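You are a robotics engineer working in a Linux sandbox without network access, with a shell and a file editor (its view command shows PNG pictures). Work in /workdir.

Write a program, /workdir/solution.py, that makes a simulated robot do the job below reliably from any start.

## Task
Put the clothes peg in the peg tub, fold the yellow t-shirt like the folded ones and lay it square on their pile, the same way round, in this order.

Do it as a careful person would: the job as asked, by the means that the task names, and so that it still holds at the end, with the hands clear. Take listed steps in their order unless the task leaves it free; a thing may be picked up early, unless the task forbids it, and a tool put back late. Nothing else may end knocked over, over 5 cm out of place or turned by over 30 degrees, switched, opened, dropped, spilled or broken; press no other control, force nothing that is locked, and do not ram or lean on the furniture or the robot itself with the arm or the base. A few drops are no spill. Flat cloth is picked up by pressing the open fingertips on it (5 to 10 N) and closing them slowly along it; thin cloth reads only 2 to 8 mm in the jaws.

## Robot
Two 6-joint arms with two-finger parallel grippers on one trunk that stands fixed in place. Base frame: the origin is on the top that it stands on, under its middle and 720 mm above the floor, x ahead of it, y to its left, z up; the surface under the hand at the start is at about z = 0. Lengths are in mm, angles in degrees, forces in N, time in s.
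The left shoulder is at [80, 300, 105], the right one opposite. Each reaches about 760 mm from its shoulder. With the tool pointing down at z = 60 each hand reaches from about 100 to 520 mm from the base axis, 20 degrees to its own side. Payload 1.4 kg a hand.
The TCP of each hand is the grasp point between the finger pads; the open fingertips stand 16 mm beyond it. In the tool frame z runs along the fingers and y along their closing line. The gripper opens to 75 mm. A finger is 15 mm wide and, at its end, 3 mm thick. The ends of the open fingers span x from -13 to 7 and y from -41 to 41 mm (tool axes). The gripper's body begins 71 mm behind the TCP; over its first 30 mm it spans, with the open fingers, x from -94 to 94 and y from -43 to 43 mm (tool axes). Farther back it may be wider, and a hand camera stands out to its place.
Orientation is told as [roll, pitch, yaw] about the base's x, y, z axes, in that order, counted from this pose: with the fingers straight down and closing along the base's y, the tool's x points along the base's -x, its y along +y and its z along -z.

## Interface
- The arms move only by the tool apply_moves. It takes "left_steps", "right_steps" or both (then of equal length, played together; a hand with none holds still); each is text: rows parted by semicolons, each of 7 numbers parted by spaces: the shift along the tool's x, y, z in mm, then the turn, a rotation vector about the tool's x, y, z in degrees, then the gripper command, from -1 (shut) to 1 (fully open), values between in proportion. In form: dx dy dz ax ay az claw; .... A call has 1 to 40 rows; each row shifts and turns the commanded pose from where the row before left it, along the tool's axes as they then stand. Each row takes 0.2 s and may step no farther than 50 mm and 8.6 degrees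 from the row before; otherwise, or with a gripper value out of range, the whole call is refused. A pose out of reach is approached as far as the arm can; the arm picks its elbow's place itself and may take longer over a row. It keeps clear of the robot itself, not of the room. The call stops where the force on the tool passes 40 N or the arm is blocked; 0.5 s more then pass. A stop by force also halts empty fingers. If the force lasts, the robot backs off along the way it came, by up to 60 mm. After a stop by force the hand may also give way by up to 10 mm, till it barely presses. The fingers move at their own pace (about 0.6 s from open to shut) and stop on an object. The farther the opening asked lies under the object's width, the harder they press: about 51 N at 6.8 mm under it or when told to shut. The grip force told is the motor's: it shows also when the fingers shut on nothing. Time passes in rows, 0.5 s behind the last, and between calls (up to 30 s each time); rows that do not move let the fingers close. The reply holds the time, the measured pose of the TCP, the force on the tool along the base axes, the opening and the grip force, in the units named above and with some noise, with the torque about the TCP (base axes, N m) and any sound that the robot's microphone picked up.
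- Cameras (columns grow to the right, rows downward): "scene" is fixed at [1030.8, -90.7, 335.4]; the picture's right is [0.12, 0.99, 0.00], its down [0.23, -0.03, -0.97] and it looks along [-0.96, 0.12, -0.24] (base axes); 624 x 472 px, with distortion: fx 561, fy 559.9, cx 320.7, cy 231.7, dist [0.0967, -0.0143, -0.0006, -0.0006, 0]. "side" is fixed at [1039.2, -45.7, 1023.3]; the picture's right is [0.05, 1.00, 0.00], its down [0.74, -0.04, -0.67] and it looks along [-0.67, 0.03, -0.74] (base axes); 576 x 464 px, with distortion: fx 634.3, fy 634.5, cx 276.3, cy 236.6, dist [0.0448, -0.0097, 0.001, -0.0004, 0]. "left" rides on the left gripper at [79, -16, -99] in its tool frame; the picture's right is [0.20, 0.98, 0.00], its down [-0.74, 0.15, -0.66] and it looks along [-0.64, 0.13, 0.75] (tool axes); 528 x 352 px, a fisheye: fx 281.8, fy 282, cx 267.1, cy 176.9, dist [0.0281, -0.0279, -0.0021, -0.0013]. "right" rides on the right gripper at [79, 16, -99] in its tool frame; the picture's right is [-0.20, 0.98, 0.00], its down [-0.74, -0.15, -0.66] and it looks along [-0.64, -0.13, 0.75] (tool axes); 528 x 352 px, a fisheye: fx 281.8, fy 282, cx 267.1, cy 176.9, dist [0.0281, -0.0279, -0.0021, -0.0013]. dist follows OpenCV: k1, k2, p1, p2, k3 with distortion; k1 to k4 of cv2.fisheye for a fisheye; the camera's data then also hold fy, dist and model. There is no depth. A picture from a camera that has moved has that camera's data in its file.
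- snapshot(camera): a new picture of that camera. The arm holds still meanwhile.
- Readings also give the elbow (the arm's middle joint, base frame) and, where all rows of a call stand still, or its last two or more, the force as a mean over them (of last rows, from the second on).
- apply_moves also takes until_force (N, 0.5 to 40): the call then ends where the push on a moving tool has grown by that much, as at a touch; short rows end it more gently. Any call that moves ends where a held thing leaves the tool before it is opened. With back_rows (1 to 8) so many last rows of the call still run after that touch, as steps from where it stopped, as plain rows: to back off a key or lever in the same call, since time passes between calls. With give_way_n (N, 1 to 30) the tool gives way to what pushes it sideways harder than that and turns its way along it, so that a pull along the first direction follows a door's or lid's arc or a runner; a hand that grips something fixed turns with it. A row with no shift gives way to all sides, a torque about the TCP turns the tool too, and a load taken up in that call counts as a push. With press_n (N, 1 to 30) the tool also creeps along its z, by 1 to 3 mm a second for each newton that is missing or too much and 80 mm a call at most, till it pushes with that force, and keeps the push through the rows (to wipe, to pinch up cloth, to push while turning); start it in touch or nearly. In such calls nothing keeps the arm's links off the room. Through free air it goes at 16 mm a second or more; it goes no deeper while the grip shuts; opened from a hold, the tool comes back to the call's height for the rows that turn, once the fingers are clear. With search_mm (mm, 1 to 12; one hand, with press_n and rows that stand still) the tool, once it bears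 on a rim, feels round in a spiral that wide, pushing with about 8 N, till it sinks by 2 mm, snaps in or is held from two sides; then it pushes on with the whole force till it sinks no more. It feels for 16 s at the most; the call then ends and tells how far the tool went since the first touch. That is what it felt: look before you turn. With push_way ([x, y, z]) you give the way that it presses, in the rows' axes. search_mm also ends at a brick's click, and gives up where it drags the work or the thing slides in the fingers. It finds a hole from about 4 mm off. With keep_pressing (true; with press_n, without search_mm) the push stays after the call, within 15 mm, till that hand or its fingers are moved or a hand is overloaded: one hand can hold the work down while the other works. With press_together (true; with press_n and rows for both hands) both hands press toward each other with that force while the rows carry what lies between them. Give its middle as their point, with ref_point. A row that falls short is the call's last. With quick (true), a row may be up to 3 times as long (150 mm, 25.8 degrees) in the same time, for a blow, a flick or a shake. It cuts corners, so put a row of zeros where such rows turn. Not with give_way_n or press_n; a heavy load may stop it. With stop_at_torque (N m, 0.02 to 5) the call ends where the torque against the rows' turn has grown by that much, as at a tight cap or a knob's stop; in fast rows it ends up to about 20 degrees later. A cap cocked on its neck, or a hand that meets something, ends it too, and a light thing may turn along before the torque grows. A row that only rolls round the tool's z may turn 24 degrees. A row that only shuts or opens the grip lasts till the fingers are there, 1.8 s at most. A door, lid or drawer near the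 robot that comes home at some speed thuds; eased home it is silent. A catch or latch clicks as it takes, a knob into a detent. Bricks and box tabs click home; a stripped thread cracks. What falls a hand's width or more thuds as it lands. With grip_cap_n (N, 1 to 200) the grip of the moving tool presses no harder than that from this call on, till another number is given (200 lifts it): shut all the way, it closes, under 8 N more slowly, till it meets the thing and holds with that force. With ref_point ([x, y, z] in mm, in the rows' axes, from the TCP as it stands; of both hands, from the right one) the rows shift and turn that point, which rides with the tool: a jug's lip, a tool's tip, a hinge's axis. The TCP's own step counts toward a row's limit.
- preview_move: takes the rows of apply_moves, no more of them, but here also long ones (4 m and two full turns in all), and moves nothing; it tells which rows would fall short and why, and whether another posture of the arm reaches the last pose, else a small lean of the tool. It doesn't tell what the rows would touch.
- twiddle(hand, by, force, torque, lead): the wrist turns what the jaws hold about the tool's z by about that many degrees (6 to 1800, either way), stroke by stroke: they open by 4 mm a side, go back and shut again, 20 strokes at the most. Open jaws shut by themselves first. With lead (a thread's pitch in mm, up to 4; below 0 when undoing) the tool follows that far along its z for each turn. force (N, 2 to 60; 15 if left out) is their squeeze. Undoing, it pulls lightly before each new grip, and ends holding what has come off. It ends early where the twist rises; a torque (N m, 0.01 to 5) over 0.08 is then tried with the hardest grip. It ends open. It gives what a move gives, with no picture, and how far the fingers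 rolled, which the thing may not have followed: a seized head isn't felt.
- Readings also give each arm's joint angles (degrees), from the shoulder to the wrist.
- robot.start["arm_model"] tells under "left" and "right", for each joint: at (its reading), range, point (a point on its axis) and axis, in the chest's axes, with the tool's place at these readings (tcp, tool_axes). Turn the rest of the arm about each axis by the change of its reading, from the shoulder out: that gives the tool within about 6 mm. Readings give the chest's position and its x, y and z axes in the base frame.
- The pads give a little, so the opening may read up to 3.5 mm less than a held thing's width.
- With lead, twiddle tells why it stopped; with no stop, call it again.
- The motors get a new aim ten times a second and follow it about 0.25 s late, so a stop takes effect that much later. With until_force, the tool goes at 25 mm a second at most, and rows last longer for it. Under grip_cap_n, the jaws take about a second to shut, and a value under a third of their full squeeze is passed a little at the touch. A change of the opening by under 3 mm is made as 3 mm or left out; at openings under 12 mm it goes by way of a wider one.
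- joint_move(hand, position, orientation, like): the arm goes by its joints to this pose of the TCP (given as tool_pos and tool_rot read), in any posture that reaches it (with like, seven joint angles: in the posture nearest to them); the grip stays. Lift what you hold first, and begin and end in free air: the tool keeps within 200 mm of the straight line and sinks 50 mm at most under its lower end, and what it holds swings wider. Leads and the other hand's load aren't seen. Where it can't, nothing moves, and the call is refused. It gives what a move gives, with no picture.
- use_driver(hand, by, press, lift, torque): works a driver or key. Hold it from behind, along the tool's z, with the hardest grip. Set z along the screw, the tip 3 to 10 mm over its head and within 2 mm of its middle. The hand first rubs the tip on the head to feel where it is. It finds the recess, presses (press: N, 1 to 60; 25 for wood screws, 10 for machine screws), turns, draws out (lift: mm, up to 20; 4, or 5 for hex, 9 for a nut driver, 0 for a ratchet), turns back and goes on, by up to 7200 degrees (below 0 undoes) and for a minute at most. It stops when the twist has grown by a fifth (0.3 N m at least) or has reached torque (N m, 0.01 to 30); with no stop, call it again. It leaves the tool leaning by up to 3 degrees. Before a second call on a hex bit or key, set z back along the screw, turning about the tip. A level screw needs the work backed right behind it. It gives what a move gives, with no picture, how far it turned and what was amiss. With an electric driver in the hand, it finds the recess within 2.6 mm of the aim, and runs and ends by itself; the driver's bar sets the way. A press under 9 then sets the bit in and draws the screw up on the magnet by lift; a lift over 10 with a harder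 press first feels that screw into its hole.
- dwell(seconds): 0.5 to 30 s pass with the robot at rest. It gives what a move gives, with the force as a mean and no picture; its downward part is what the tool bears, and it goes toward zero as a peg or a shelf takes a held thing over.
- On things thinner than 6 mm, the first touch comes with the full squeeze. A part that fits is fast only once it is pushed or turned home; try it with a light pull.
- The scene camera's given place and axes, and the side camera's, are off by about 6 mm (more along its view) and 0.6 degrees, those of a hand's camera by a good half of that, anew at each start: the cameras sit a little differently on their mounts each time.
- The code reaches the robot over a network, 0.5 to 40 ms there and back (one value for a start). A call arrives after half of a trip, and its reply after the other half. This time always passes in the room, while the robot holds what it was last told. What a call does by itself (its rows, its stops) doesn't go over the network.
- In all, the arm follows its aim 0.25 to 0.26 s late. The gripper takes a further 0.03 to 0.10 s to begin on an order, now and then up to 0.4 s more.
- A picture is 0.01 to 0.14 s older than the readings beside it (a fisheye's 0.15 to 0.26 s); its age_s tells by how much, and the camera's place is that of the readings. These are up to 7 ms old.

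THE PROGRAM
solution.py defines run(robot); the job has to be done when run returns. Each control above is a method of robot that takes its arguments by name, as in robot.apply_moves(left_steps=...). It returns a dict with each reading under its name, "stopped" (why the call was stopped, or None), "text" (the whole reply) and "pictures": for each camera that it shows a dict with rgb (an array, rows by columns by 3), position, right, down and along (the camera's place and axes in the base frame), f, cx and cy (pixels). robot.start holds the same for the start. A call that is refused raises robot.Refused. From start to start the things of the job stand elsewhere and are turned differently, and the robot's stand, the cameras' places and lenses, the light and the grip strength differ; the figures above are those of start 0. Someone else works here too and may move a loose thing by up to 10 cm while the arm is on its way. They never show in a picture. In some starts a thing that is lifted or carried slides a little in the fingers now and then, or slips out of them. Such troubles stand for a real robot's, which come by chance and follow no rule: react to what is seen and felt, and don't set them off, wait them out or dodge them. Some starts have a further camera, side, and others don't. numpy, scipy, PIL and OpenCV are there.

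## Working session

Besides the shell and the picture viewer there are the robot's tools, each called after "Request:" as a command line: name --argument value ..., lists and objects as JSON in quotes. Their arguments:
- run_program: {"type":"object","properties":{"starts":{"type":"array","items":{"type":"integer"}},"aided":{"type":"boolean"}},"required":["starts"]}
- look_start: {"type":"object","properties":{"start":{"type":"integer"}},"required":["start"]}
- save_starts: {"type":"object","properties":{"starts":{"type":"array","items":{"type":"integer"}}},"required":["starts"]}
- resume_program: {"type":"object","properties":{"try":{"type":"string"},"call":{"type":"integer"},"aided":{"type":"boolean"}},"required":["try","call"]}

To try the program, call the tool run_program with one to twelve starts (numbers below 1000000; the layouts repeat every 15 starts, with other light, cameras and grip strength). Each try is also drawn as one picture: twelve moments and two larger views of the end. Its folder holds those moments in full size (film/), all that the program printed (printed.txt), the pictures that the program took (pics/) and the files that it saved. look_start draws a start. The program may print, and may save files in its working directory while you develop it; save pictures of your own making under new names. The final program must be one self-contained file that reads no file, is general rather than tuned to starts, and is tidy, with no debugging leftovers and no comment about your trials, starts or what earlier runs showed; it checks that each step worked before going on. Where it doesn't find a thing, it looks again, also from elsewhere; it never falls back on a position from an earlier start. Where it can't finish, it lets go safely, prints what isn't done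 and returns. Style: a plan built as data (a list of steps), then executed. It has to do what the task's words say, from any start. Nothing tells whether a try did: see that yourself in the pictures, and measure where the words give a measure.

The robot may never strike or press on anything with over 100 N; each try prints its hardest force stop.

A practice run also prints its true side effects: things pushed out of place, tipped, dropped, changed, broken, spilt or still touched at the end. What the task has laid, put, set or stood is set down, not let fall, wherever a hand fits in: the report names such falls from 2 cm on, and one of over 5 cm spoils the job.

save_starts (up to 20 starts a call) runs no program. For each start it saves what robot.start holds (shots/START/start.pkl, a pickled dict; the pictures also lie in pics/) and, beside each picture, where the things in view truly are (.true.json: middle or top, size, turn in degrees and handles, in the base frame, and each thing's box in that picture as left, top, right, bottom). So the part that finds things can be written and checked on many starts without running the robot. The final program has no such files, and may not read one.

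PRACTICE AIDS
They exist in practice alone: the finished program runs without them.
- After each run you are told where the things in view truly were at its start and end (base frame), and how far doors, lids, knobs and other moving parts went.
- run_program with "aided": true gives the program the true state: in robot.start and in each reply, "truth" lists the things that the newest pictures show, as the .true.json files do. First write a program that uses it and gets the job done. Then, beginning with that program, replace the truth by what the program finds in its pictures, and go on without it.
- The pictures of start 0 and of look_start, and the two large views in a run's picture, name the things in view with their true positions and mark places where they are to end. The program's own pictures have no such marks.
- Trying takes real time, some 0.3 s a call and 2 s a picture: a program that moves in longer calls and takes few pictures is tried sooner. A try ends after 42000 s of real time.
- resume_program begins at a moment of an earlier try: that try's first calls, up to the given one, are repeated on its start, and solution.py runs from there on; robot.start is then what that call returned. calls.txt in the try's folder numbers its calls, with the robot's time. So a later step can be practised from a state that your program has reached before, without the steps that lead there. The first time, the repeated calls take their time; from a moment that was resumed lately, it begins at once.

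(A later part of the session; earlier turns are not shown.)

View /workdir/view/b.png

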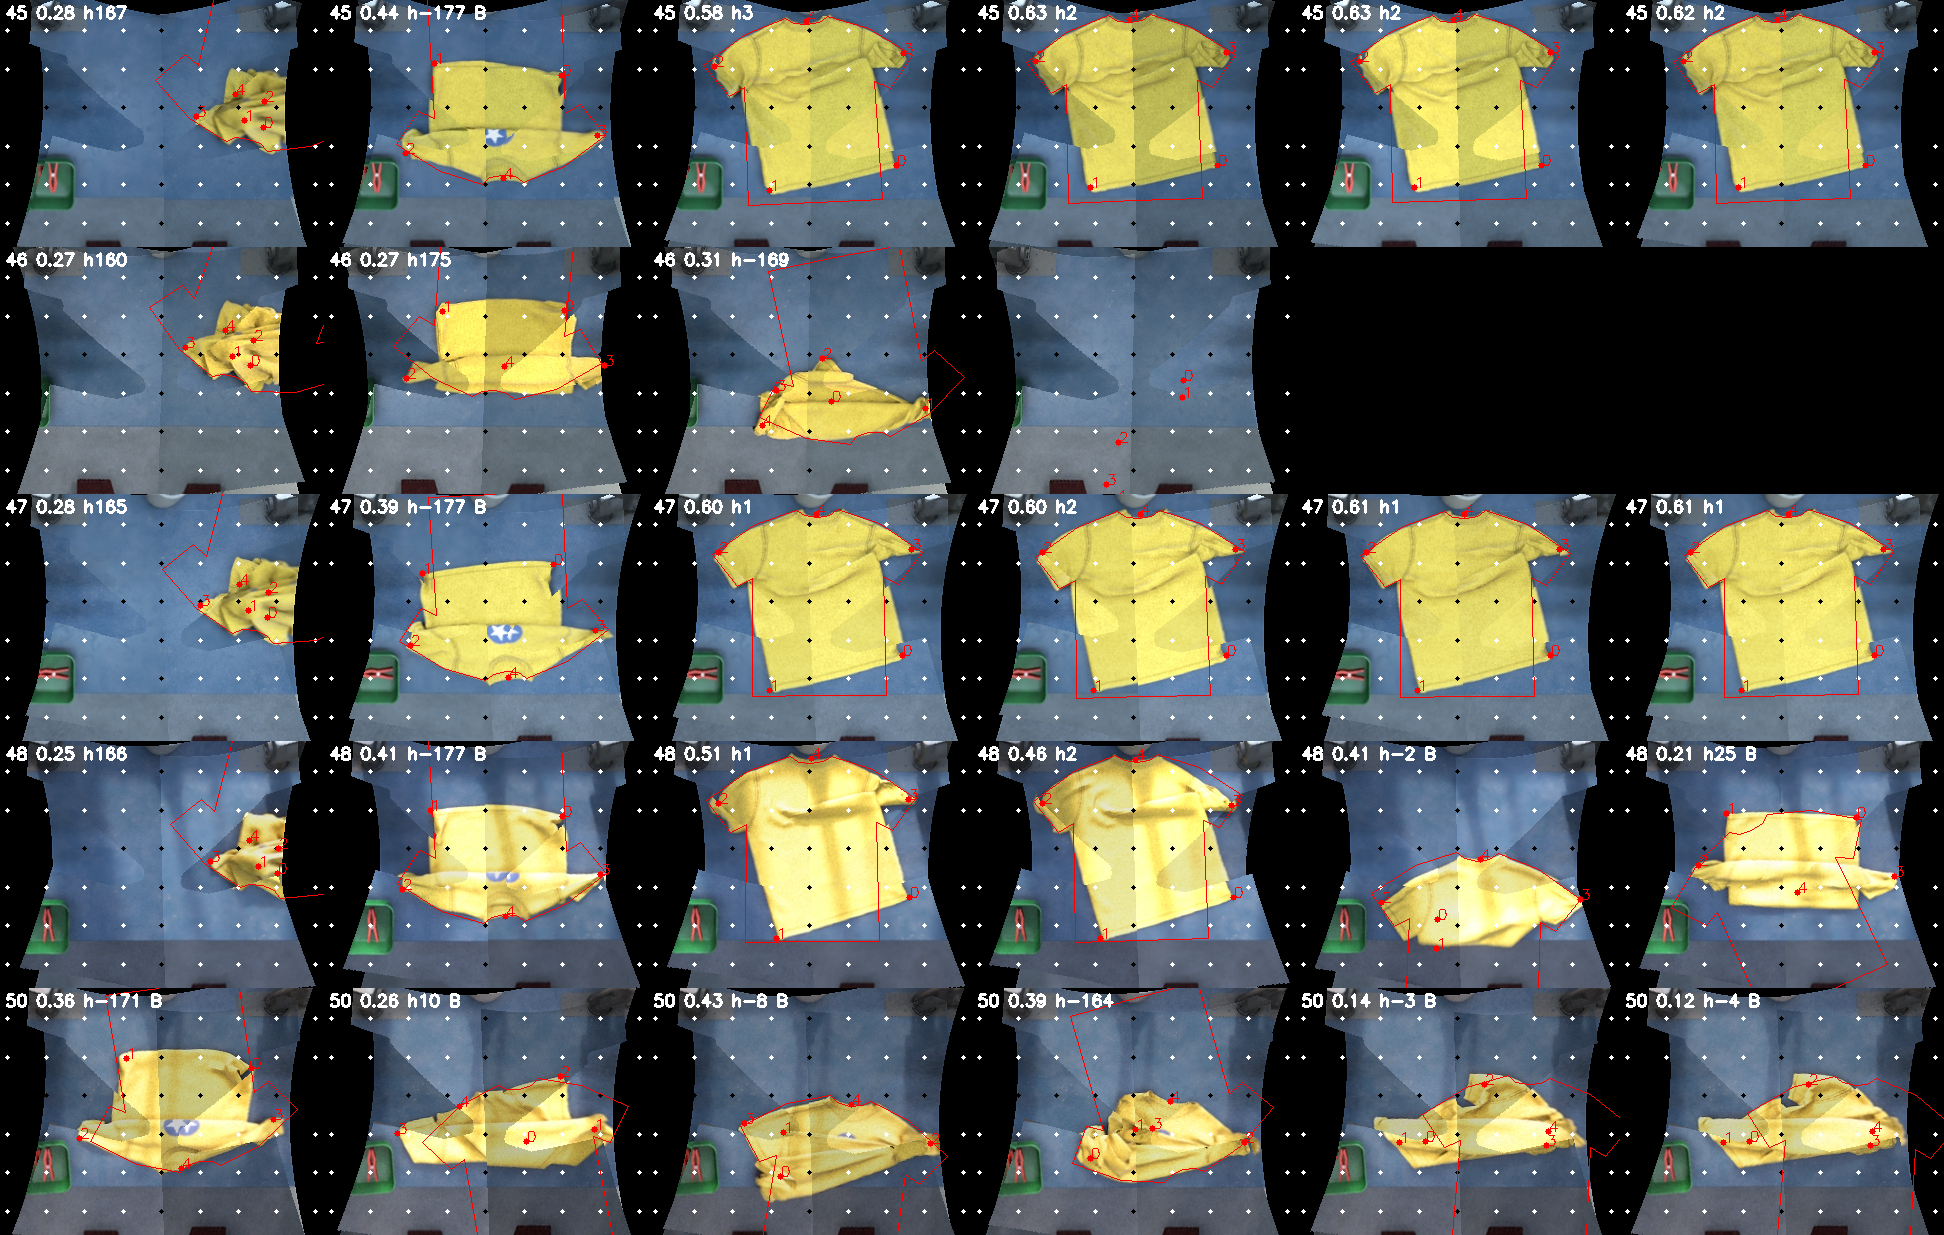

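View /workdir/view/a.png

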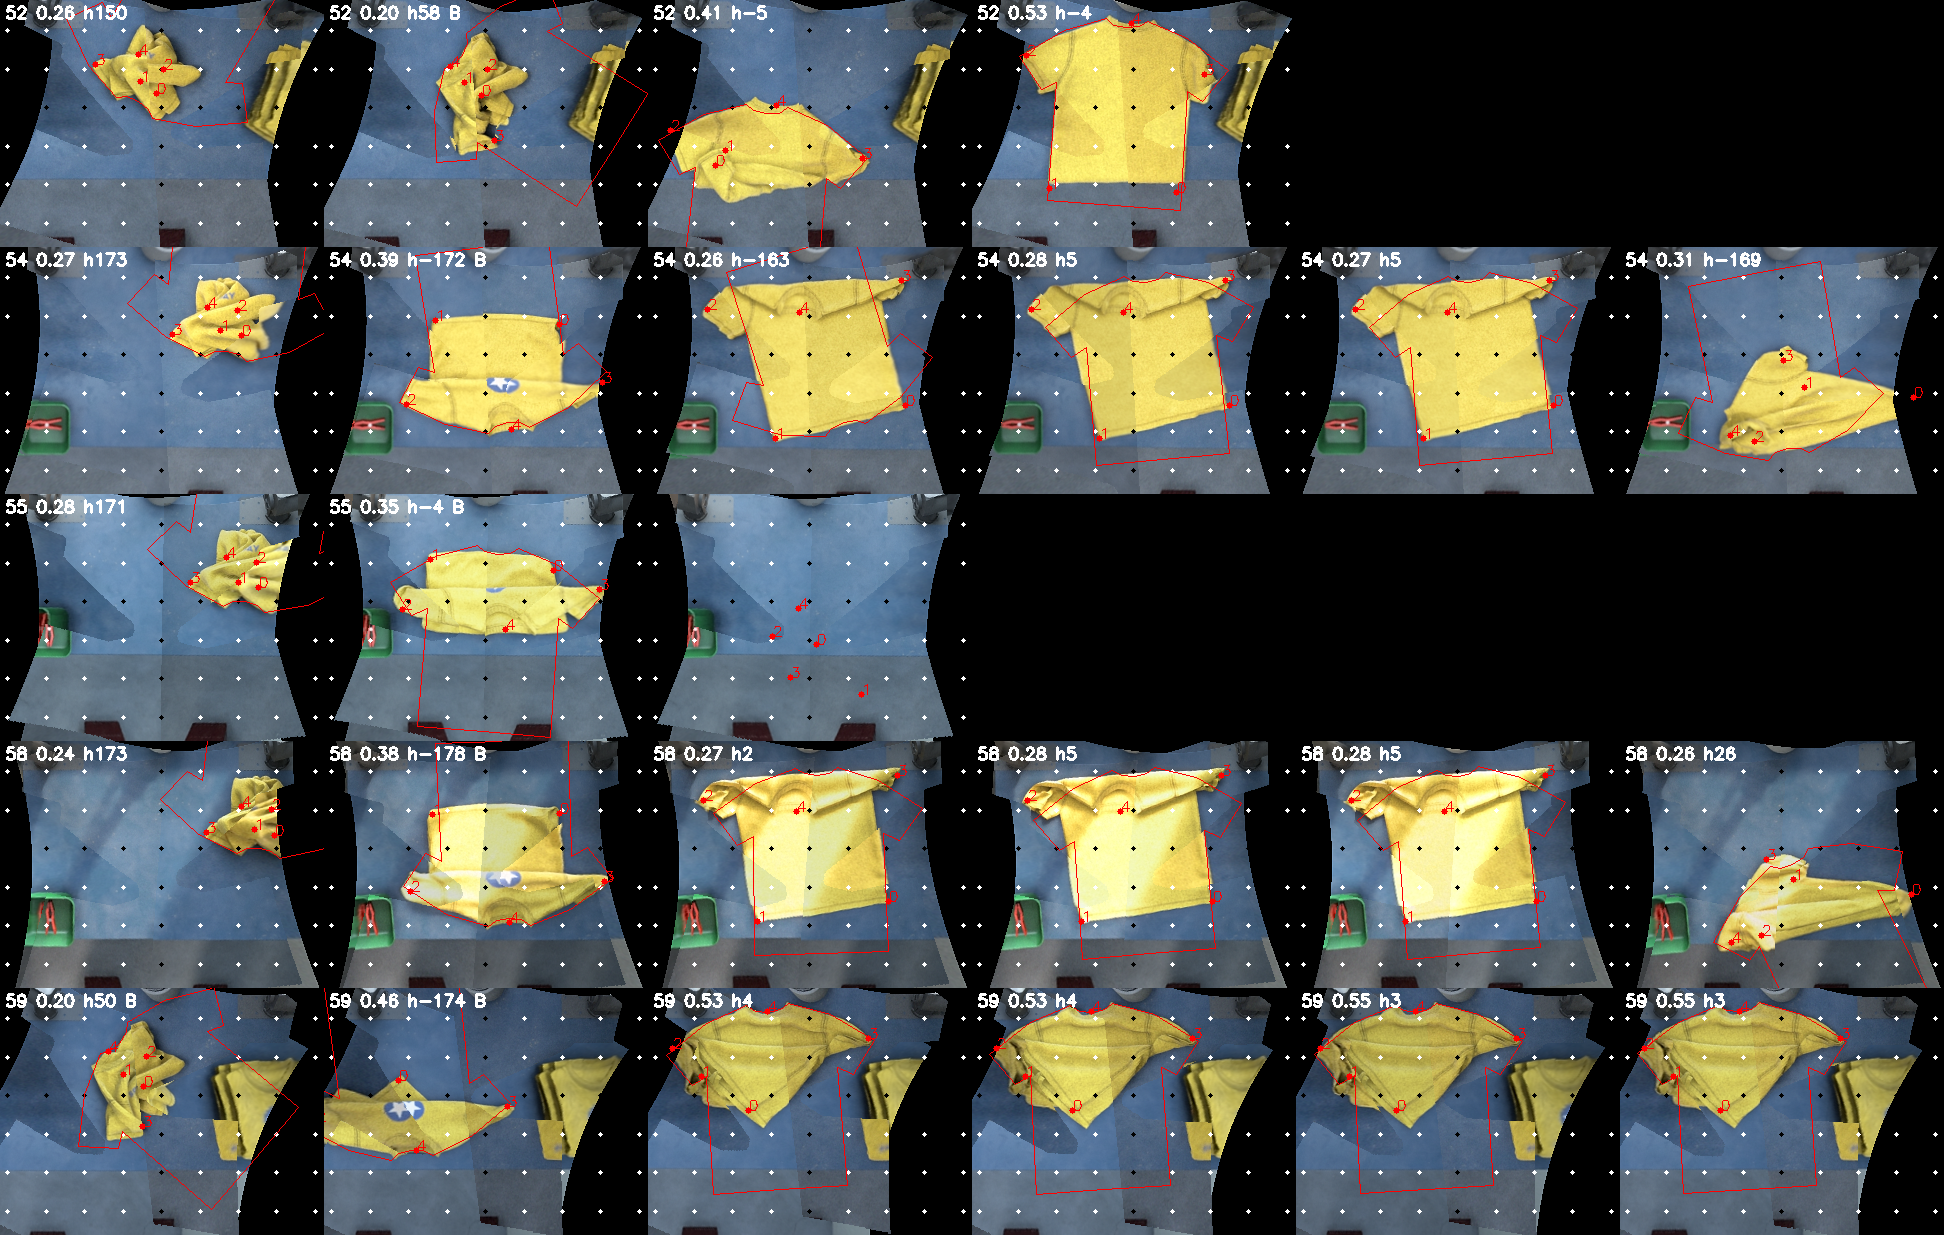

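```bash
cd /workdir; K=8 N=0 H=240 python3 - <<'E'
import glob,cv2,numpy as np
rows=[]
for s in (45,47,48,54,58):
    F=[f for f in sorted(glob.glob(f'runs/039_start{s}/pics/*side.png')) if '/000_' not in f] or [f for f in sorted(glob.glob(f'runs/039_start{s}/pics/*scene.png')) if '/000_' not in f]
    ims=[cv2.imread(f) for f in F[:5]]
    ims=[cv2.resize(i,(390,310),interpolation=cv2.INTER_AREA) for i in ims]
    while len(ims)<5: ims.append(ims[0]*0)
    rows.append(np.hstack(ims))
cv2.imwrite('view/a.png',np.vstack(rows))
E
sed -n '/== spread/,$p' runs/039_start45/log.txt | head -48 | cut -c1-260
```

```text
== spread_shirt
[63 122s 70+2.8] overlook  |l [336,193,332] h98 t63 lv-37 F[1,0,0] op75.0 |r [335,-194,336] h-99 t63 lv37 F[0,0,0] op75.0 T [[351,266,6],[332,216,2],[285,267,1],[324,91,7],[266,191,2]]
fit [401,222] 167 0.28 face 1 [0.4 0.1 0.  0.  0.  0. ]
[66 125s 72+1.9] take_both_ends  |r [261,-485,389] h-41 t61 lv3 F[0,2,0] op75.0
[67 126s 74+1.7] nip  |l [325,99,79]e[-3,-3,3] h-4 t3 lv3 F[-6,5,-3] op52.0
[68 127s 74+0.7] nip  |l [327,99,40]e[-2,-3,1] h-4 t3 lv3 F[2,-2,2] op52.0
[69 131s 75+0.8] nip  |l [329,101,18]e[0,-1,1] h-4 t3 lv3 F[0,0,1] op52.0
[70 151s 77+1.7] nip  |l [330,127,-4]e[-1,1,-4] h-4 t4 lv4 F[5,-5,5] op2.5
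[71 205s 82+5.1] take_both_ends  |l [310,291,225]e[0,1,3] h-27 t29 lv12 F[3,0,5] op2.2
[72 220s 84+1.7] view  |r [294,-137,239] h-99 t33 lv6 F[1,0,0] op75.0 T [[354,53,34],[340,-75,2],[319,-64,19],[306,292,240],[272,138,31]]
[74 236s 85+1.7] nip  |r [274,-50,81]e[0,-1,4] h-20 t4 lv4 F[0,1,0] op42.0
[75 242s 86+0.7] nip  |r [273,-48,42]e[0,1,2] h-20 t4 lv4 F[1,-1,2] op42.0
[76 248s 87+0.7] nip  |r [274,-49,17]e[0,0,0] h-20 t4 lv4 F[3,2,0] op42.0
[77 266s 89+1.8] nip  |r [278,-41,-4]e[-3,-10,-5] h-19 t2 lv2 F[-2,-3,5] op2.2
[78 288s 91+2.1] lay_out  |l [319,244,416]e[-1,-1,-4] h-7 t65 lv-10 F[2,2,6] op2.5 |r [320,-152,413]e[0,3,-7] h16 t65 lv27 F[3,-1,5] op1.5
[80 295s 91+0.7] tauten  |l [320,263,417]e[0,-2,-3] h-5 t66 lv-7 F[1,-3,0] op2.5 |r [321,-172,415]e[1,3,-5] h14 t66 lv24 F[-1,2,-3] op1.5 T [[348,208,49],[323,-132,58],[334,-175,402],[315,264,427],[328,23,325]]
[81 302s 92+0.8] tauten  |l [319,276,417]e[-1,-4,-3] h-3 t66 lv-4 F[-1,2,-8] op2.5 |r [320,-187,417]e[0,3,-3] h13 t66 lv21 F[2,4,8] op1.5 T [[348,203,57],[305,-133,68],[333,-188,404],[314,278,427],[361,33,362]]
[82 311s 93+1.0] tauten  |l [319,289,418]e[-1,-6,-2] h-2 t66 lv-2 F[-1,2,-9] op2.5 |r [319,-200,418]e[-1,5,-2] h12 t66 lv19 F[1,0,2] op1.5 T [[344,200,66],[308,-133,78],[332,-196,405],[315,290,429],[383,54,362]]
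[83 317s 94+0.7] tauten  |l [319,301,417]e[-1,-9,-3] h-1 t66 lv1 F[1,-4,7] op2.5 |r [317,-212,418]e[-3,8,-2] h11 t66 lv17 F[1,5,-3] op1.5 T [[343,197,75],[314,-135,88],[332,-203,407],[314,300,428],[380,52,396]]
[84 324s 95+0.8] tauten  |l [320,310,417]e[0,-15,-3] h-0 t66 lv2 F[1,-7,4] op2.5 |r [318,-221,418]e[-2,14,-2] h11 t66 lv15 F[-1,6,-4] op1.5 T [[342,197,84],[319,-134,94],[334,-208,409],[315,309,428],[384,59,402]]
[85 356s 98+3.6] lay_out  |l [395,297,20]e[2,-8,2] h-0 t2 lv-2 F[-6,0,-2] op2.5 |r [394,-208,21]e[1,6,3] h-0 t2 lv2 F[3,2,3] op1.5
[87 368s 100+1.5] let_go  |l [401,311,109]e[6,-1,-1] h-0 t2 lv-1 F[6,-1,1] op40.5 |r [392,-225,106]e[-2,-1,-5] h-0 t2 lv1 F[-7,0,-4] op39.5
[88 370s 102+1.8] overlook  |l [340,190,329] h97 t63 lv-37 F[1,0,0] op75.0 |r [333,-193,335] h-99 t63 lv36 F[1,0,0] op75.0 T [[215,197,2],[184,-134,4],[419,-208,7],[372,292,10],[485,47,2]]
fit [496,45] -177 0.44 face -1 [0.4 0.7 0.4 0.2 0.4 0.2]
[91 373s 104+2.6] nip  |l [431,219,75]e[0,-1,-1] h-59 t4 lv-4 F[4,-1,0] op40.0 |r [438,-128,76]e[0,0,-2] h65 t7 lv3 F[-12,-4,-4] op40.0
[92 374s 105+0.8] nip  |l [430,219,40]e[0,0,0] h-59 t4 lv-4 F[9,-1,2] op40.0 |r [437,-128,41]e[-1,0,1] h65 t7 lv4 F[0,0,0] op40.0
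[93 377s 106+0.7] nip  |l [431,221,21]e[0,1,4] h-60 t4 lv-4 F[-4,-1,0] op40.0 |r [439,-127,19]e[1,1,2] h65 t7 lv4 F[6,2,1] op40.0
[94 408s 108+2.3] nip  |l [417,215,-2]e[2,4,-2] h-60 t4 lv-4 F[3,0,7] op3.2 |r [428,-124,1]e[6,-3,0] h65 t6 lv4 F[4,0,9] op2.8
[95 437s 111+2.8] lay_by_shoulders  |l [555,157,475]e[0,-4,-5] h-61 t79 lv75 F[-7,2,-9] op3.0 |r [552,-160,476]e[-3,2,-4] h60 t79 lv-75 F[5,2,8] op2.5
[97 445s 112+0.9] tauten  |l [557,169,471]e[2,-5,-9] h-65 t79 lv75 F[8,-3,9] op3.0 |r [557,-171,471]e[2,4,-9] h64 t79 lv-75 F[1,1,2] op2.5 T [[551,220,153],[544,-111,77],[573,-245,425],[573,244,434],[616,2,464]]
[98 451s 112+0.8] tauten  |l [558,176,470]e[3,-5,-10] h-66 t79 lv76 F[-5,0,-7] op3.0 |r [556,-177,472]e[1,4,-8] h65 t79 lv-76 F[3,1,4] op2.5 T [[564,219,152],[548,-113,79],[570,-250,425],[571,244,428],[571,-3,496]]
[99 456s 113+0.7] tauten  |l [558,182,470]e[3,-7,-10] h-69 t78 lv76 F[-1,-1,-2] op3.0 |r [557,-183,472]e[2,7,-8] h68 t79 lv-76 F[0,1,-2] op2.5 T [[564,221,152],[566,-112,80],[572,-254,423],[567,247,425],[529,0,470]]
[100 461s 114+0.7] tauten  |l [557,187,471]e[2,-10,-9] h-71 t79 lv77 F[-5,0,-7] op3.0 |r [557,-187,473]e[2,10,-7] h71 t79 lv-77 F[1,2,1] op2.5 T [[562,223,154],[558,-111,82],[574,-257,423],[564,247,423],[526,1,480]]
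[101 499s 118+4.2] lay_by_shoulders  |l [134,179,16]e[2,-6,2] h-128 t1 lv1 F[3,-2,3] op3.0 |r [134,-179,16]e[2,6,2] h128 t1 lv-1 F[3,2,2] op2.5
[103 509s 119+1.3] let_go  |l [127,183,105]e[-2,3,-1] h-128 t1 lv1 F[1,4,-4] op32.0 |r [127,-181,102]e[-2,-1,-4] h128 t1 lv-1 F[0,-4,-5] op31.5
[104 510s 122+2.8] overlook  |l [337,192,331] h97 t63 lv-36 F[0,2,-2] op75.0 |r [331,-195,332] h-99 t63 lv36 F[-1,1,-2] op75.0 T [[451,225,2],[515,-105,5],[193,-247,6],[160,244,12],[75,-8,2]]
fit [64,-8] 3 0.58 face 1 [0.8 0.8 0.2 0.3 0.2 0.5]
[107 514s 125+3.1] nip  |l [111,169,75]e[-1,1,-1] h-115 t4 lv4 F[0,-2,3] op40.0 |r [126,-179,78]e[-1,3,1] h121 t4 lv-4 F[-1,3,4] op40.0
[108 515s 126+0.8] nip  |l [110,169,38]e[-1,1,-1] h-115 t4 lv4 F[4,-3,3] op40.0 |r [126,-180,41]e[-1,2,2] h121 t4 lv-4 F[-1,2,4] op40.0
[109 515s 127+0.7] nip  |l [112,169,17]e[0,0,1] h-115 t4 lv4 F[2,0,2] op40.0 |r [127,-182,17]e[0,0,0] h121 t4 lv-4 F[0,2,1] op40.0
[111 530s 130+2.8] nip  |l [125,164,-4]e[-3,4,-5] h-115 t3 lv3 F[0,0,0] op0.0 |r [138,-180,-5]e[-5,-7,-5] h121 t3 lv-3 F[-3,-1,4] op0.0
RECOVER the left hand holds no cloth
[112 546s 131+1.5] recover  |l [125,166,128]e[0,1,-2] h-115 t5 lv5 F[-2,3,-4] op44.8
[113 560s 133+1.7] recover  |r [137,-179,127]e[-1,1,-3] h120 t6 lv-6 F[-2,-1,-5] op45.0
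[114 562s 135+2.5] overlook  |l [336,189,331] h97 t63 lv-37 F[0,0,-1] op74.8 |r [335,-196,331] h-99 t63 lv35 F[2,-3,3] op75.0 T [[449,218,2],[508,-113,5],[181,-254,6],[157,242,12],[71,-11,2]]
fit [59,-10] 2 0.63 face 1 [0.9 0.8 0.2 0.4 0.2 0.6]
[117 566s 138+3.2] nip  |l [111,165,79]e[2,-1,2] h-116 t5 lv5 F[-1,-1,4] op39.8 |r [120,-185,78]e[0,1,2] h120 t5 lv-5 F[0,2,3] op40.0
[118 567s 140+1.0] nip  |l [111,166,41]e[1,0,1] h-116 t4 lv4 F[0,0,-1] op39.8 |r [120,-184,39]e[0,2,-1] h120 t4 lv-4 F[2,-1,4] op40.0
```

View /workdir/view/a.png

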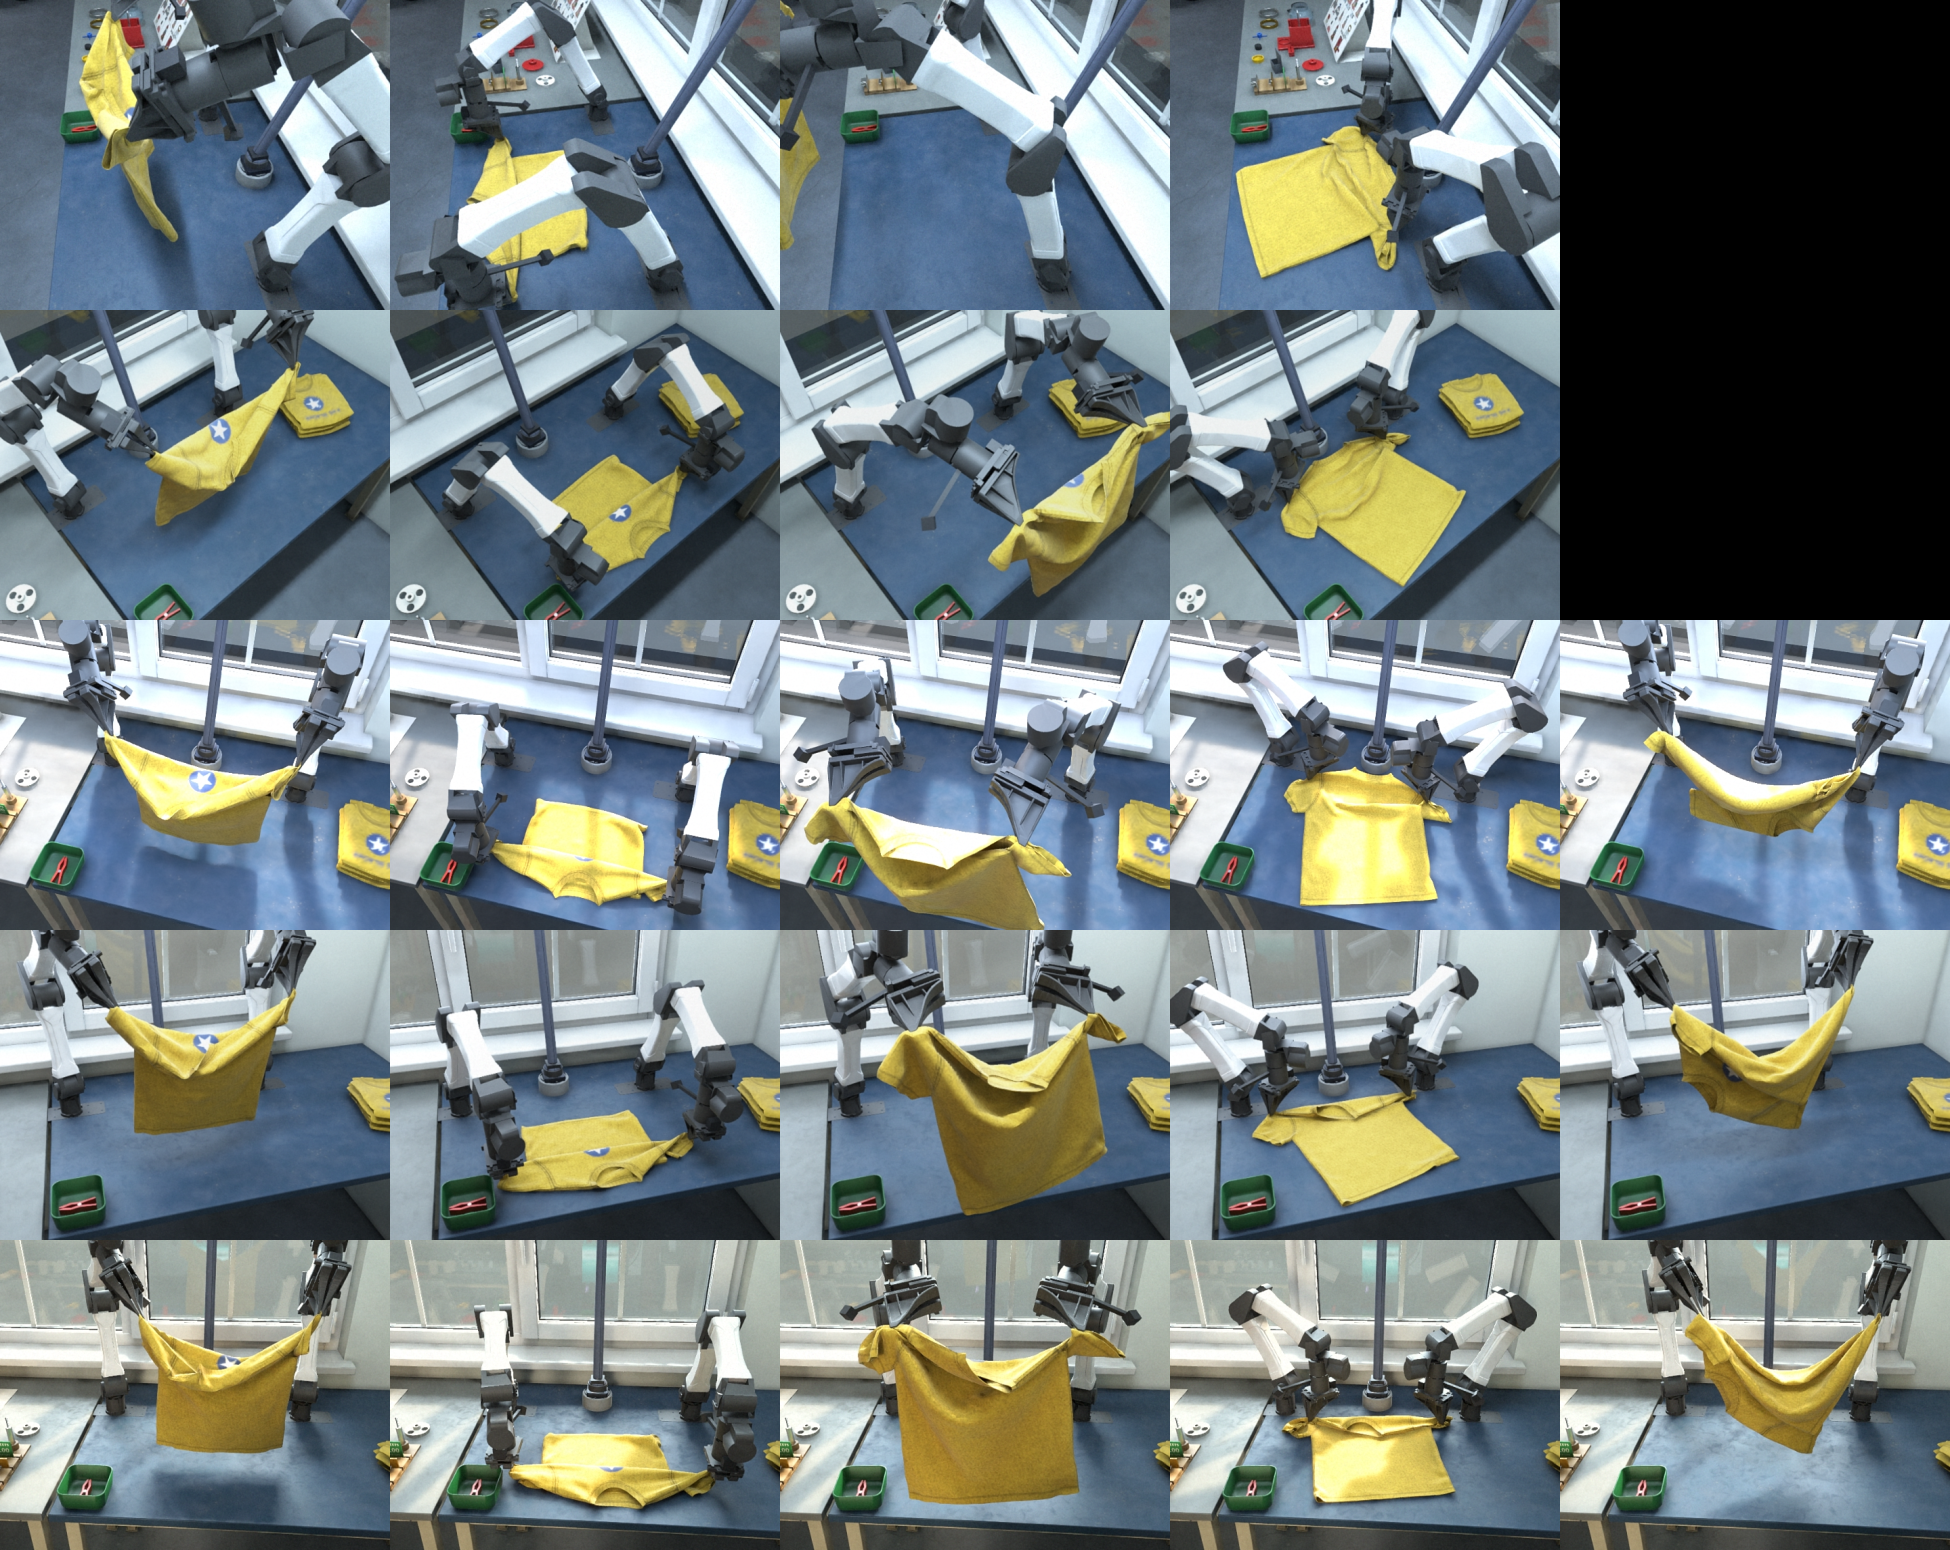

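```bash
cd /workdir; ls dev/old; cat dev/old/e12.py dev/old/e13.py; ls runs | grep -E '^03[0-8]' | tr '\n' ' '
```

```text
ba1.py
ba2.py
e1.py
e10.py
e11.py
e12.py
e13.py
e2.py
e3.py
e4.py
e5.py
e6.py
e7.py
e8.py
e9.py
fit1.py
fit2.py
lib0.py
lib1.py
lib2.py
lib3.py
lib4.py
poses.py
poses2.py
src1
def tilt_lay(job):
    hands=job.hands; x=255; yl=245; yr=-225
    P=lambda d,zl,zr,e=0:(Way((x+d,yl-e,zl),None,np.interp(zl,[60,270],[0,40])),Way((x+d,yr,zr),None,np.interp(zr,[60,450],[0,64])))
    both(job,[P(0,280,455)],rest=4,speed=150); snap(hands,'scene')
    both(job,[P(10,245,420),P(70,180,355),P(160,90,265),P(230,25,195,10)],speed=200); snap(hands,'side')
    both(job,[(Way(opening=45),Way((520,yr+20,130),None,20)),(Way((x+230,yl,120),None,10),Way((525,yr+30,100),None,20))],speed=200)
    release(job,['right']); look(job,'laid')
def spair(x,z,s,y=0,out=None):
    o=np.interp(z,[40,220,400,480],[.1,28,62,80]) if out is None else out
    return (Way((x,y+s,z),-90,out=o),Way((x,y-s,z),90,out=o))
def shoulders(job):
    hands=job.hands
    pinch2(job,{'left':((452,148),-132),'right':((256,-8),75)},n=0,z=1)
    both(job,[(Way((440,165,110),-120,out=10),Way((280,-30,110),80,out=5)),spair(400,300,135,30),spair(480,480,135)],speed=300)
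    s=140
    for _ in range(5):
        both(job,[spair(480,480,s)],touching=True,speed=150)
        got=norm(hands.tip('left')-hands.tip('right'))/2; say('half span',s,got)
        if s-got>7: break
        s+=10
    job.s=got-2; snap(hands,'side','scene')
def lay_x(job):
    hands=job.hands; s=job.s
    both(job,[spair(555,470,s)],rest=4,speed=150)
    both(job,[spair(555,420,s),spair(490,340,s),spair(350,205,s),spair(200,65,s),spair(135,16,s)],speed=200); snap(hands,'side')
    release(job,opening=30); look(job,'laid')
def bpair(x,z,s,hd,y=0):
    o=np.interp(z,[40,220,400,480],[.1,28,62,80])
    return (Way((x,y+s,z),-hd,out=o),Way((x,y-s,z),hd,out=o))
def lay_b(job):
    hands=job.hands; s=job.s; y=22
    both(job,[bpair(555,480,s,115,y)],rest=4,speed=150); snap(hands,'side')
    both(job,[bpair(555,440,s,115,y),bpair(490,370,s,125,y),bpair(350,235,s,135,y),bpair(200,95,s,135,y)],speed=200); snap(hands,'side')
    both(job,[bpair(130,35,s,130,y),bpair(100,16,s,125,y)],speed=200)
    release(job,opening=30); look(job,'laid')
def mask(job):
    y,u=yellow_from_above(job.pics); lab,n=ndimage.label(y); k=lab[tuple(np.int32(to_cells((250,0))))]
    return lab==k
def half_x(job):
    hands=job.hands; m=mask(job); P=GRID[m]
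    xn=np.percentile(P[:,0],.3); row=P[abs(P[:,0]-490)<10]; yl,yr=row[:,1].max(),row[:,1].min(); say('neck',xn,'edges',yl,yr,'far',P[:,0].max())
    xg=505; g=xn+485-xg; xf=xn+18+g; job.xn=xn; job.y0=(yl+yr)/2
    pinch2(job,{'left':((xg,yl-10),-15),'right':((xg,yr+10),15)},n=0)
    L=(xg-xf)/2
    W=lambda x,z,t,hd:(Way((x,yl-16,z),-hd,t),Way((x,yr+16,z),hd,t))
    both(job,[W(xg-35,70,5,15),W(xg-L*.7,L*.75,25,15),W(xg-L*1.2,L*.72,30,15),W(xf+45,70,25,10),W(xf,22,20,10)],speed=200); snap(hands,'side')
    release(job,opening=30); look(job,'half')
def sleeves2(job):
    hands=job.hands
    pinch2(job,{'left':((512,140),-125),'right':((243,-66),88)},n=0,z=1)
    both(job,[(Way((480,185,110),-110,out=15),Way((270,-90,110),88,out=5)),spair(400,300,170,20),spair(480,470,175)],speed=300)
    s=185
    for _ in range(5):
        both(job,[spair(480,470,s)],touching=True,speed=150)
        got=norm(hands.tip('left')-hands.tip('right'))/2; say('half span',s,got)
        if s-got>7: break
        s+=10
    job.s=got-2; snap(hands,'side')
def lay_c(job):
    hands=job.hands; s=job.s; y=0
    both(job,[bpair(555,460,s,90,y)],rest=4,speed=150)
    both(job,[bpair(555,420,s,90,y),bpair(490,350,s,90,y),bpair(350,215,s,90,y),bpair(220,100,s,95,y)],speed=200); snap(hands,'side')
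    both(job,[bpair(160,60,s,110,y),bpair(160,14,s,110,y)],speed=200); snap(hands,'side')
def fold_sleeves(job):
    hands=job.hands; s=job.s; x=160; u=110; R=s-u
    W=lambda sg,d,z,hd=110,o=.1:Way((x,sg*d,z),-sg*hd,out=o)
    both(job,[(W(1,s-20,R*.6),W(-1,s-20,R*.6)),(W(1,u+20,R,o=20),W(-1,u+20,R,o=20)),(W(1,u-R*.6,R*.7,o=30),W(-1,u+30,R,o=10)),(W(1,u-R+4,22,o=30),W(-1,u+30,R,o=10))],speed=150); snap(hands,'side')
    both(job,[(Way(opening=30),Way()),(W(1,u-R+40,100,o=30),Way()),(W(1,150,170,90,o=20),Way())],speed=250)
    both(job,[(Way(),W(-1,u-R*.6,R*.7,o=30)),(Way(),W(-1,u-R+4,26,o=30))],speed=150)
    release(job,['right'],opening=30); look(job,'sleeves')
def let_go(job):
    release(job,opening=35); look(job,'flat')
def lean(tip,hd,bear,deg):
    w=Way(tip,hd); w.lean=(bear,deg); return w
def hems(job):
    hands=job.hands; m=mask(job); P=GRID[m]
    row=P[abs(P[:,0]-490)<10]; yl,yr=row[:,1].max(),row[:,1].min(); mid=P[abs(P[:,0]-330)<10][:,1]; y0=(mid.max()+mid.min())/2; job.y0=y0; say('edges',yl,yr,y0)
    xg=500; yc=(yl+yr)/2; s=(yl-yr)/2-10
    pinch2(job,{'left':((xg,yc+s),-12),'right':((xg,yc-s),12)},n=0)
    W=lambda u,z,d:(lean((xg,yc+u,z),-10,-90,d),lean((xg,yc-u,z),10,90,d))
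    both(job,[W(s-18,38,8),W(112,56,20),W(75,42,28),W(56,16,30)],speed=120); snap(hands,'side')
    both(job,[(Way(opening=22),)*2,W(75,60,28),W(130,130,10)],speed=250)
    look(job,'hems')
def sleeves3(job):
    hands=job.hands; m=mask(job); d=ndimage.distance_transform_edt(m)*CELL; y0=job.y0; G={}
    for h,sg in zip(HANDS,(1,-1)):
        P=GRID[(d>=17)&(GRID[...,0]<300)]; G[h]=P[np.argmax(sg*P[:,1]+.25*P[:,0])]
    say(G,y0)
    pinch2(job,{'left':(G['left'],25),'right':(G['right'],-25)},n=0)
    f=122
    def W(h,a,z=None,d=0):
        sg=1 if h=='left' else -1; R=sg*(G[h][1]-y0)-f
        return lean((G[h][0],y0+sg*(f+R*a),R*.9*np.sqrt(1-a*a)**1.3 if z is None else z),sg*np.interp(a,[0,1],[0,25]),-90*sg,d)
    l,r=HANDS
    both(job,[(W(l,.7),W(r,.7)),(W(l,0,d=15),W(r,0,d=15)),(W(l,-.6,d=28),W(r,0,d=15)),(W(l,-1,20,30),W(r,0,d=15))],speed=140); snap(hands,'side')
    both(job,[(Way(opening=25),Way()),(W(l,-.7,90,30),Way()),(W(l,.6,170,10),W(r,-.6,d=28)),(Way(),W(r,-1,24,30)),(Way(),Way(opening=25)),(Way(),W(r,-.7,90,30))],speed=200)
    look(job,'strip')
def sleeve_r(job):
    hands=job.hands; h='right'; g=np.array([200,-208]); f=-108; R=f-g[1]
    pinch2(job,{h:(g,-25)},n=0)
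    W=lambda a,z=None,d=0:lean((g[0],f-R*a,R*.9*np.sqrt(1-a*a)**1.3 if z is None else z),-np.interp(a,[0,1],[0,25]),90,d)
    hands.move({h:[W(.7),W(0,d=15),W(-.6,d=28),W(-1,24,30),Way(opening=25),W(-.7,90,30)]},speed=160,quick=True)
    look(job,'strip')
def half2(job):
    hands=job.hands; m=mask(job); P=GRID[m]
    xn=np.percentile(P[:,0],.3); row=P[abs(P[:,0]-510)<10]; yl,yr=row[:,1].max(),row[:,1].min(); say('neck',xn,'edges',yl,yr,'far',P[:,0].max())
    top=P[abs(P[:,0]-xn-70)<10]; yt=(top[:,1].max()+top[:,1].min())/2; yc=(yl+yr)/2; s=(yl-yr)/2-12
    xg=515; xf=2*(xn+238)-xg-12
    pinch2(job,{'left':((xg,yc+s),-10),'right':((xg,yc-s),10)},n=0,opening=40,z=1)
    L=(xg-xf)/2
    def W(x,z,t):
        y=np.interp(x,[xf,xg],[yt,yc]); return (Way((x,y+s-4,z),-5,t),Way((x,y-s+4,z),5,t))
    both(job,[W(xg-35,70,5),W(xg-L*.7,L*.75,25),W(xg-L*1.2,L*.72,35),W(xf+45,75,35),W(xf,30,30)],speed=200); snap(hands,'side')
    release(job,opening=30); look(job,'half')
def scoop(job,edge,inward,hd,deg=50,opening=50,depth=30,h='left'):
    """lower finger slides under the edge"""
    hands=job.hands; d=at_height(unit(inward),0); e=at_height(edge,0); a=np.radians(deg)
    up=d*np.cos(a)+np.array([0,0,np.sin(a)])
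    def W(s,z,op,**k):
        w=lean(e+d*s+[0,0,z]+up*(op/2+2),hd,inward,deg); w.opening=op
        for n,v in k.items(): setattr(w,n,v)
        return w
    hands.move({h:[W(-25,110,opening),W(-25,30,opening)]},rest=1,**FAST)
    hands.move({h:[W(-22,10,opening)]},fine=True)
    hands.move({h:[W(-18,0,opening,press=3,rows=2),W(depth,0,opening,press=3)]},fine=True,touching=True,speed=100); snap(hands,'side','scene',h)
    hands.move({h:[W(depth,1,12,rows=4),Way(opening=0)]},fine=True,touching=True)
def t2grab(job):
    scoop(job,(162,108),-90,0)
def t2carry(job):
    hands=job.hands; h='left'; c=np.array([208,552.]); yaw=111; b=unit(yaw)
    hands.move({h:[lean((170,50,90),0,-90,40),lean((200,0,200),0,-90,30),lean((300,30,280),0,-60,35),Way((370,250,320),0,50)]},speed=200); snap(hands,'side','scene')
    P=lambda s,z,d:lean((*(c+b*s),62+z),yaw-90,yaw,d)
    hands.move({h:[P(60,250,60),P(95,225,60)]},speed=200,rest=2); snap(hands,'side','scene')
    hands.move({h:[P(80,180,55),P(0,110,50),P(-60,45,45),P(-82,14,45)]},speed=130); snap(hands,'side','scene')
    hands.move({h:[Way(opening=25),P(-125,25,45),P(-150,120,30)]},speed=150)
    hands.move({h:[Way((260,480,260),60,40)]},rest=2); job.pics=[hands.picture(h)]; snap(hands,'side','scene')
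def TW(tip,hd,tilt=0,ln=0,roll=0,**k):
    w=Way(tip,hd,**k); w.tool=turn_z(hd)@turn([0,-1,0],tilt)@turn([1,0,0],ln)@DOWN@turn_z(roll); return w
def half3(job):
    hands=job.hands; yl,yr=122,-92; yc=(yl+yr)/2; s=(yl-yr)/2-14; xg=512
    pinch2(job,{'left':((xg,yc+s),-5),'right':((xg,yc-s),5)},n=0,opening=40,z=1)
    def W(x,z,ln,roll,t=0,y=5,s=s-4): return (TW((x,y+s,z),0,t,-ln,roll),TW((x,y-s,z),0,t,ln,-roll))
    job.W=None
    both(job,[W(515,70,25,15,15,y=10),W(510,150,45,45,25),W(500,205,50,70,30)],speed=150,rest=2); snap(hands,'side','scene')
    xn=corner(4)[0]-20; say('neck top',xn); y=corner(4)[1]; xf=xn+245; R=241-28
    A=lambda a,k=1:(xf+R*np.cos(np.radians(a)),R*np.sin(np.radians(a))*k+18)
    both(job,[W(*A(95,.85),50,100,20,y),W(*A(130,.8),50,130,5,y),W(*A(160,.7),50,155,0,y),W(*A(180),50,165,0,y)],speed=150); snap(hands,'side')
    both(job,[(Way(opening=20),)*2,W(xf-R,50,50,165,0,y,s+40),W(xf-R+30,150,30,120,0,y,s+80)],speed=200)
    look(job,'half')
def t4(job):
    hands=job.hands; h='left'; n=corner(4); g=np.array([n[0]+14,n[1]]); tau=20
    hands.move({'right':[Way(joints=PARK)]},**FAST)
    W=lambda z,ln=10,**k:TW((*g,z),-90,tau,ln,**k)
    hands.move({h:[W(120,opening=50),W(50)]},rest=2,**FAST); hands.move({h:[W(30)]},fine=True)
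    hands.move({h:[W(8,press=7,rows=2),W(4,press=8,opening=0)]},fine=True,touching=True)
    hands.move({h:[TW((g[0]+25,g[1],90),-90,tau,30),TW((g[0]+110,g[1],210),-90,tau,25),TW((g[0]+190,g[1]+30,300),-80,tau+15,10)]},speed=180); snap(hands,'side','scene')
    c=np.array([208,552.]); yaw=111; a=unit(yaw-90)
    P=lambda s,z,d,t=tau:TW((*(c+a*s),62+z),yaw,t,-d)
    hands.move({h:[TW((440,300,320),10,45),P(125,255,25,35)]},speed=200,rest=4); snap(hands,'side')
    hands.move({h:[P(125,215,25,30),P(50,150,30),P(-40,70,35),P(-90,22,40)]},speed=130); snap(hands,'side')
    hands.move({h:[Way(opening=22),P(-120,40,40),P(-130,120,20)]},speed=150)
    hands.move({h:[Way((170,440,250),50,10)]},rest=2); job.pics=[hands.picture(h)]
    hands.move({h:[Way(joints=LOOK)]},**FAST); snap(hands,'side')
def bent_tilt(arm,tip,hd,ln,tilt=0,bend=42):
    for t in np.r_[tilt:60:2.]:
        R=TW(tip,hd,t,ln).tool; q,m=arm.inverse(tip-R@TIP,R)
        if m>MARGIN and q[2]+arm.crook>bend: return t
    return tilt
def nip(job,grabs,opening=40,depth=26,ln=12,force=8,tilt=0):
    """grabs: hand -> (edge point, heading, side): the cloth lies toward heading+90*side"""
    hands=job.hands; T={h:bent_tilt(hands.arms[h],at_height(e,50),hd,ln*sd,tilt) for h,(e,hd,sd) in grabs.items()}
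    def W(z,op=opening,**k):
        out={}
        for h,(e,hd,sd) in grabs.items():
            xy=np.array(e)+unit(hd+90*sd)*(depth-op/2-2)
            out[h]=TW((*xy,z+(op/2+2)*np.sin(np.radians(ln))+7*np.sin(np.radians(T[h]))),hd,T[h],ln*sd,opening=op,**k)
        return out
    go=lambda L,**k:hands.move({h:[w[h] for w in L] for h in grabs},**k)
    go([W(120),W(75)],**FAST); go([W(38)]); go([W(15)],fine=True)
    go([W(2,press=force-1,rows=2),W(1,12,press=force,rows=3),W(0,4,press=force)],fine=True,touching=True)
    return T
def half3(job):
    hands=job.hands; yl,yr=122,-88; yc=(yl+yr)/2; s=(yl-yr)/2-20; xg=510
    nip(job,{'left':((xg,yl),0,-1),'right':((xg,yr),0,1)})
    def W(x,z,ln,roll,t=0,y=5,s=s): return (TW((x,y+s,z),0,t,-ln,roll),TW((x,y-s,z),0,t,ln,-roll))
    both(job,[W(505,70,25,15,20,y=10),W(495,150,45,45,25),W(470,205,50,75,30)],speed=150,rest=2); snap(hands,'scene')
    xn=corner(4)[0]-20; say('neck top',xn); y=corner(4)[1]; xf=xn+245; R=241-28
    A=lambda a,k=1:(xf+R*np.cos(np.radians(a)),R*np.sin(np.radians(a))*k+18)
    both(job,[W(*A(105,.85),50,105,20,y),W(*A(130,.8),50,130,5,y)],speed=150); snap(hands,'side')
    both(job,[W(*A(160,.7),50,155,0,y),W(*A(180),50,165,0,y)],speed=150); snap(hands,'side')
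    both(job,[(Way(opening=20),)*2,W(xf-R,50,50,165,0,y,s+40),W(xf-R+30,150,30,120,0,y,s+80)],speed=200)
    look(job,'half')
def t4(job):
    hands=job.hands; h='left'; n=corner(4); g=np.array([n[0]+30,n[1]]); tau=20
    hands.move({'right':[Way(joints=PARK)]},**FAST)
    nip(job,{h:((n[0]-3,n[1]),-90,1)},opening=55,depth=42,tilt=tau)
    hands.move({h:[TW((g[0]+25,g[1],90),-90,tau,30),TW((g[0]+110,g[1],210),-90,tau,25),TW((g[0]+190,g[1]+30,300),-80,tau+15,10)]},speed=180); snap(hands,'side','scene')
    c=np.array([208,552.]); yaw=111; a=unit(yaw-90)
    P=lambda s,z,d,t=tau:TW((*(c+a*s),62+z),yaw,t,-d)
    hands.move({h:[TW((440,300,320),10,45),P(125,245,25,35)]},speed=200,rest=4); snap(hands,'side')
    hands.move({h:[P(125,205,25,30),P(50,140,30),P(-30,65,35),P(-75,22,40)]},speed=130); snap(hands,'side')
    hands.move({h:[Way(opening=22),P(-110,45,40),P(-125,120,20)]},speed=150)
    hands.move({h:[Way((170,440,250),50,10)]},rest=2); job.pics=[hands.picture(h)]
    hands.move({h:[Way(joints=LOOK)]},**FAST); snap(hands,'side')
def half3(job):
    hands=job.hands; yl,yr=122,-88; yc=(yl+yr)/2; s=(yl-yr)/2-7; xg=512
    nip(job,{'left':((xg,yl),0,-1),'right':((xg,yr),0,1)})
    def W(x,z,ln,roll,t=0,y=5,s=s): return (TW((x,y+s,z),0,t,-ln,roll),TW((x,y-s,z),0,t,ln,-roll))
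    both(job,[W(535,35,25,5,25,y=10),W(570,60,35,20,30,y=0)],speed=150,rest=1); snap(hands,'side')
    xn=corner(4)[0]-20; say('neck top',xn); y=corner(4)[1]; xf=xn+245; R=241-30
    A=lambda a,k=1:(xf+R*np.cos(np.radians(a)),R*np.sin(np.radians(a))*k+18)
    both(job,[W(*A(50,.8),42,50,25,y/2),W(*A(95,.85),42,95,15,y),W(*A(130,.8),40,122,5,y)],speed=150); snap(hands,'side','scene')
    both(job,[W(*A(160,.7),38,143,0,y),W(*A(180),36,152,0,y)],speed=150); snap(hands,'side')
    both(job,[(Way(opening=20),)*2,W(xf-R,60,30,145,0,y,s+30),W(xf-R+40,150,15,110,10,y,s+60)],speed=200)
    look(job,'half')
def page(job):
    hands=job.hands; h='left'
    hands.move({'right':[Way(joints=PARK)]},**FAST)
    T=nip(job,{h:((262,-143),0,1)},opening=45,depth=32,ln=0)[h]
    c=np.array([208,552.]); yaw=111; b=unit(yaw)
    hands.move({h:[TW((262,-90,100),0,T,-15),TW((275,20,185),0,20,-25),TW((295,150,185),0,25,-20),TW((305,280,130),5,10,-10)]},speed=300,quick=True); snap(hands,'side','scene')
    P=lambda s,z,d=0:TW((*(c+b*s-8*unit(21)),62+z),yaw-90,0,d)
    hands.move({h:[P(-170,70),P(-90,60),P(-30,28)]},speed=180); snap(hands,'side')
    hands.move({h:[P(20,20),P(92,18,-15)]},speed=150); snap(hands,'side')
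    hands.move({h:[Way(opening=30),P(125,40,-10),P(130,110,0)]},speed=150)
    hands.move({h:[Way(joints=[-55,-5,75,88,90,0],opening=75)]},rest=2,**FAST); job.pics=[hands.picture(h)]
    hands.move({h:[Way(joints=LOOK)]},**FAST); snap(hands,'side')
030_start12 031_start12 032_start12 033_start12 034_start12 035_start30 035_start31 035_start32 035_start33 035_start34 035_start35 035_start36 035_start37 035_start38 035_start39 035_start40 035_start44 036_start45 036_start51 036_start52 036_start55 037_start45 037_start51 037_start52 037_start55 038_start45 038_start46 038_start47 038_start51 038_start52 038_start54 038_start55 038_start59 
```

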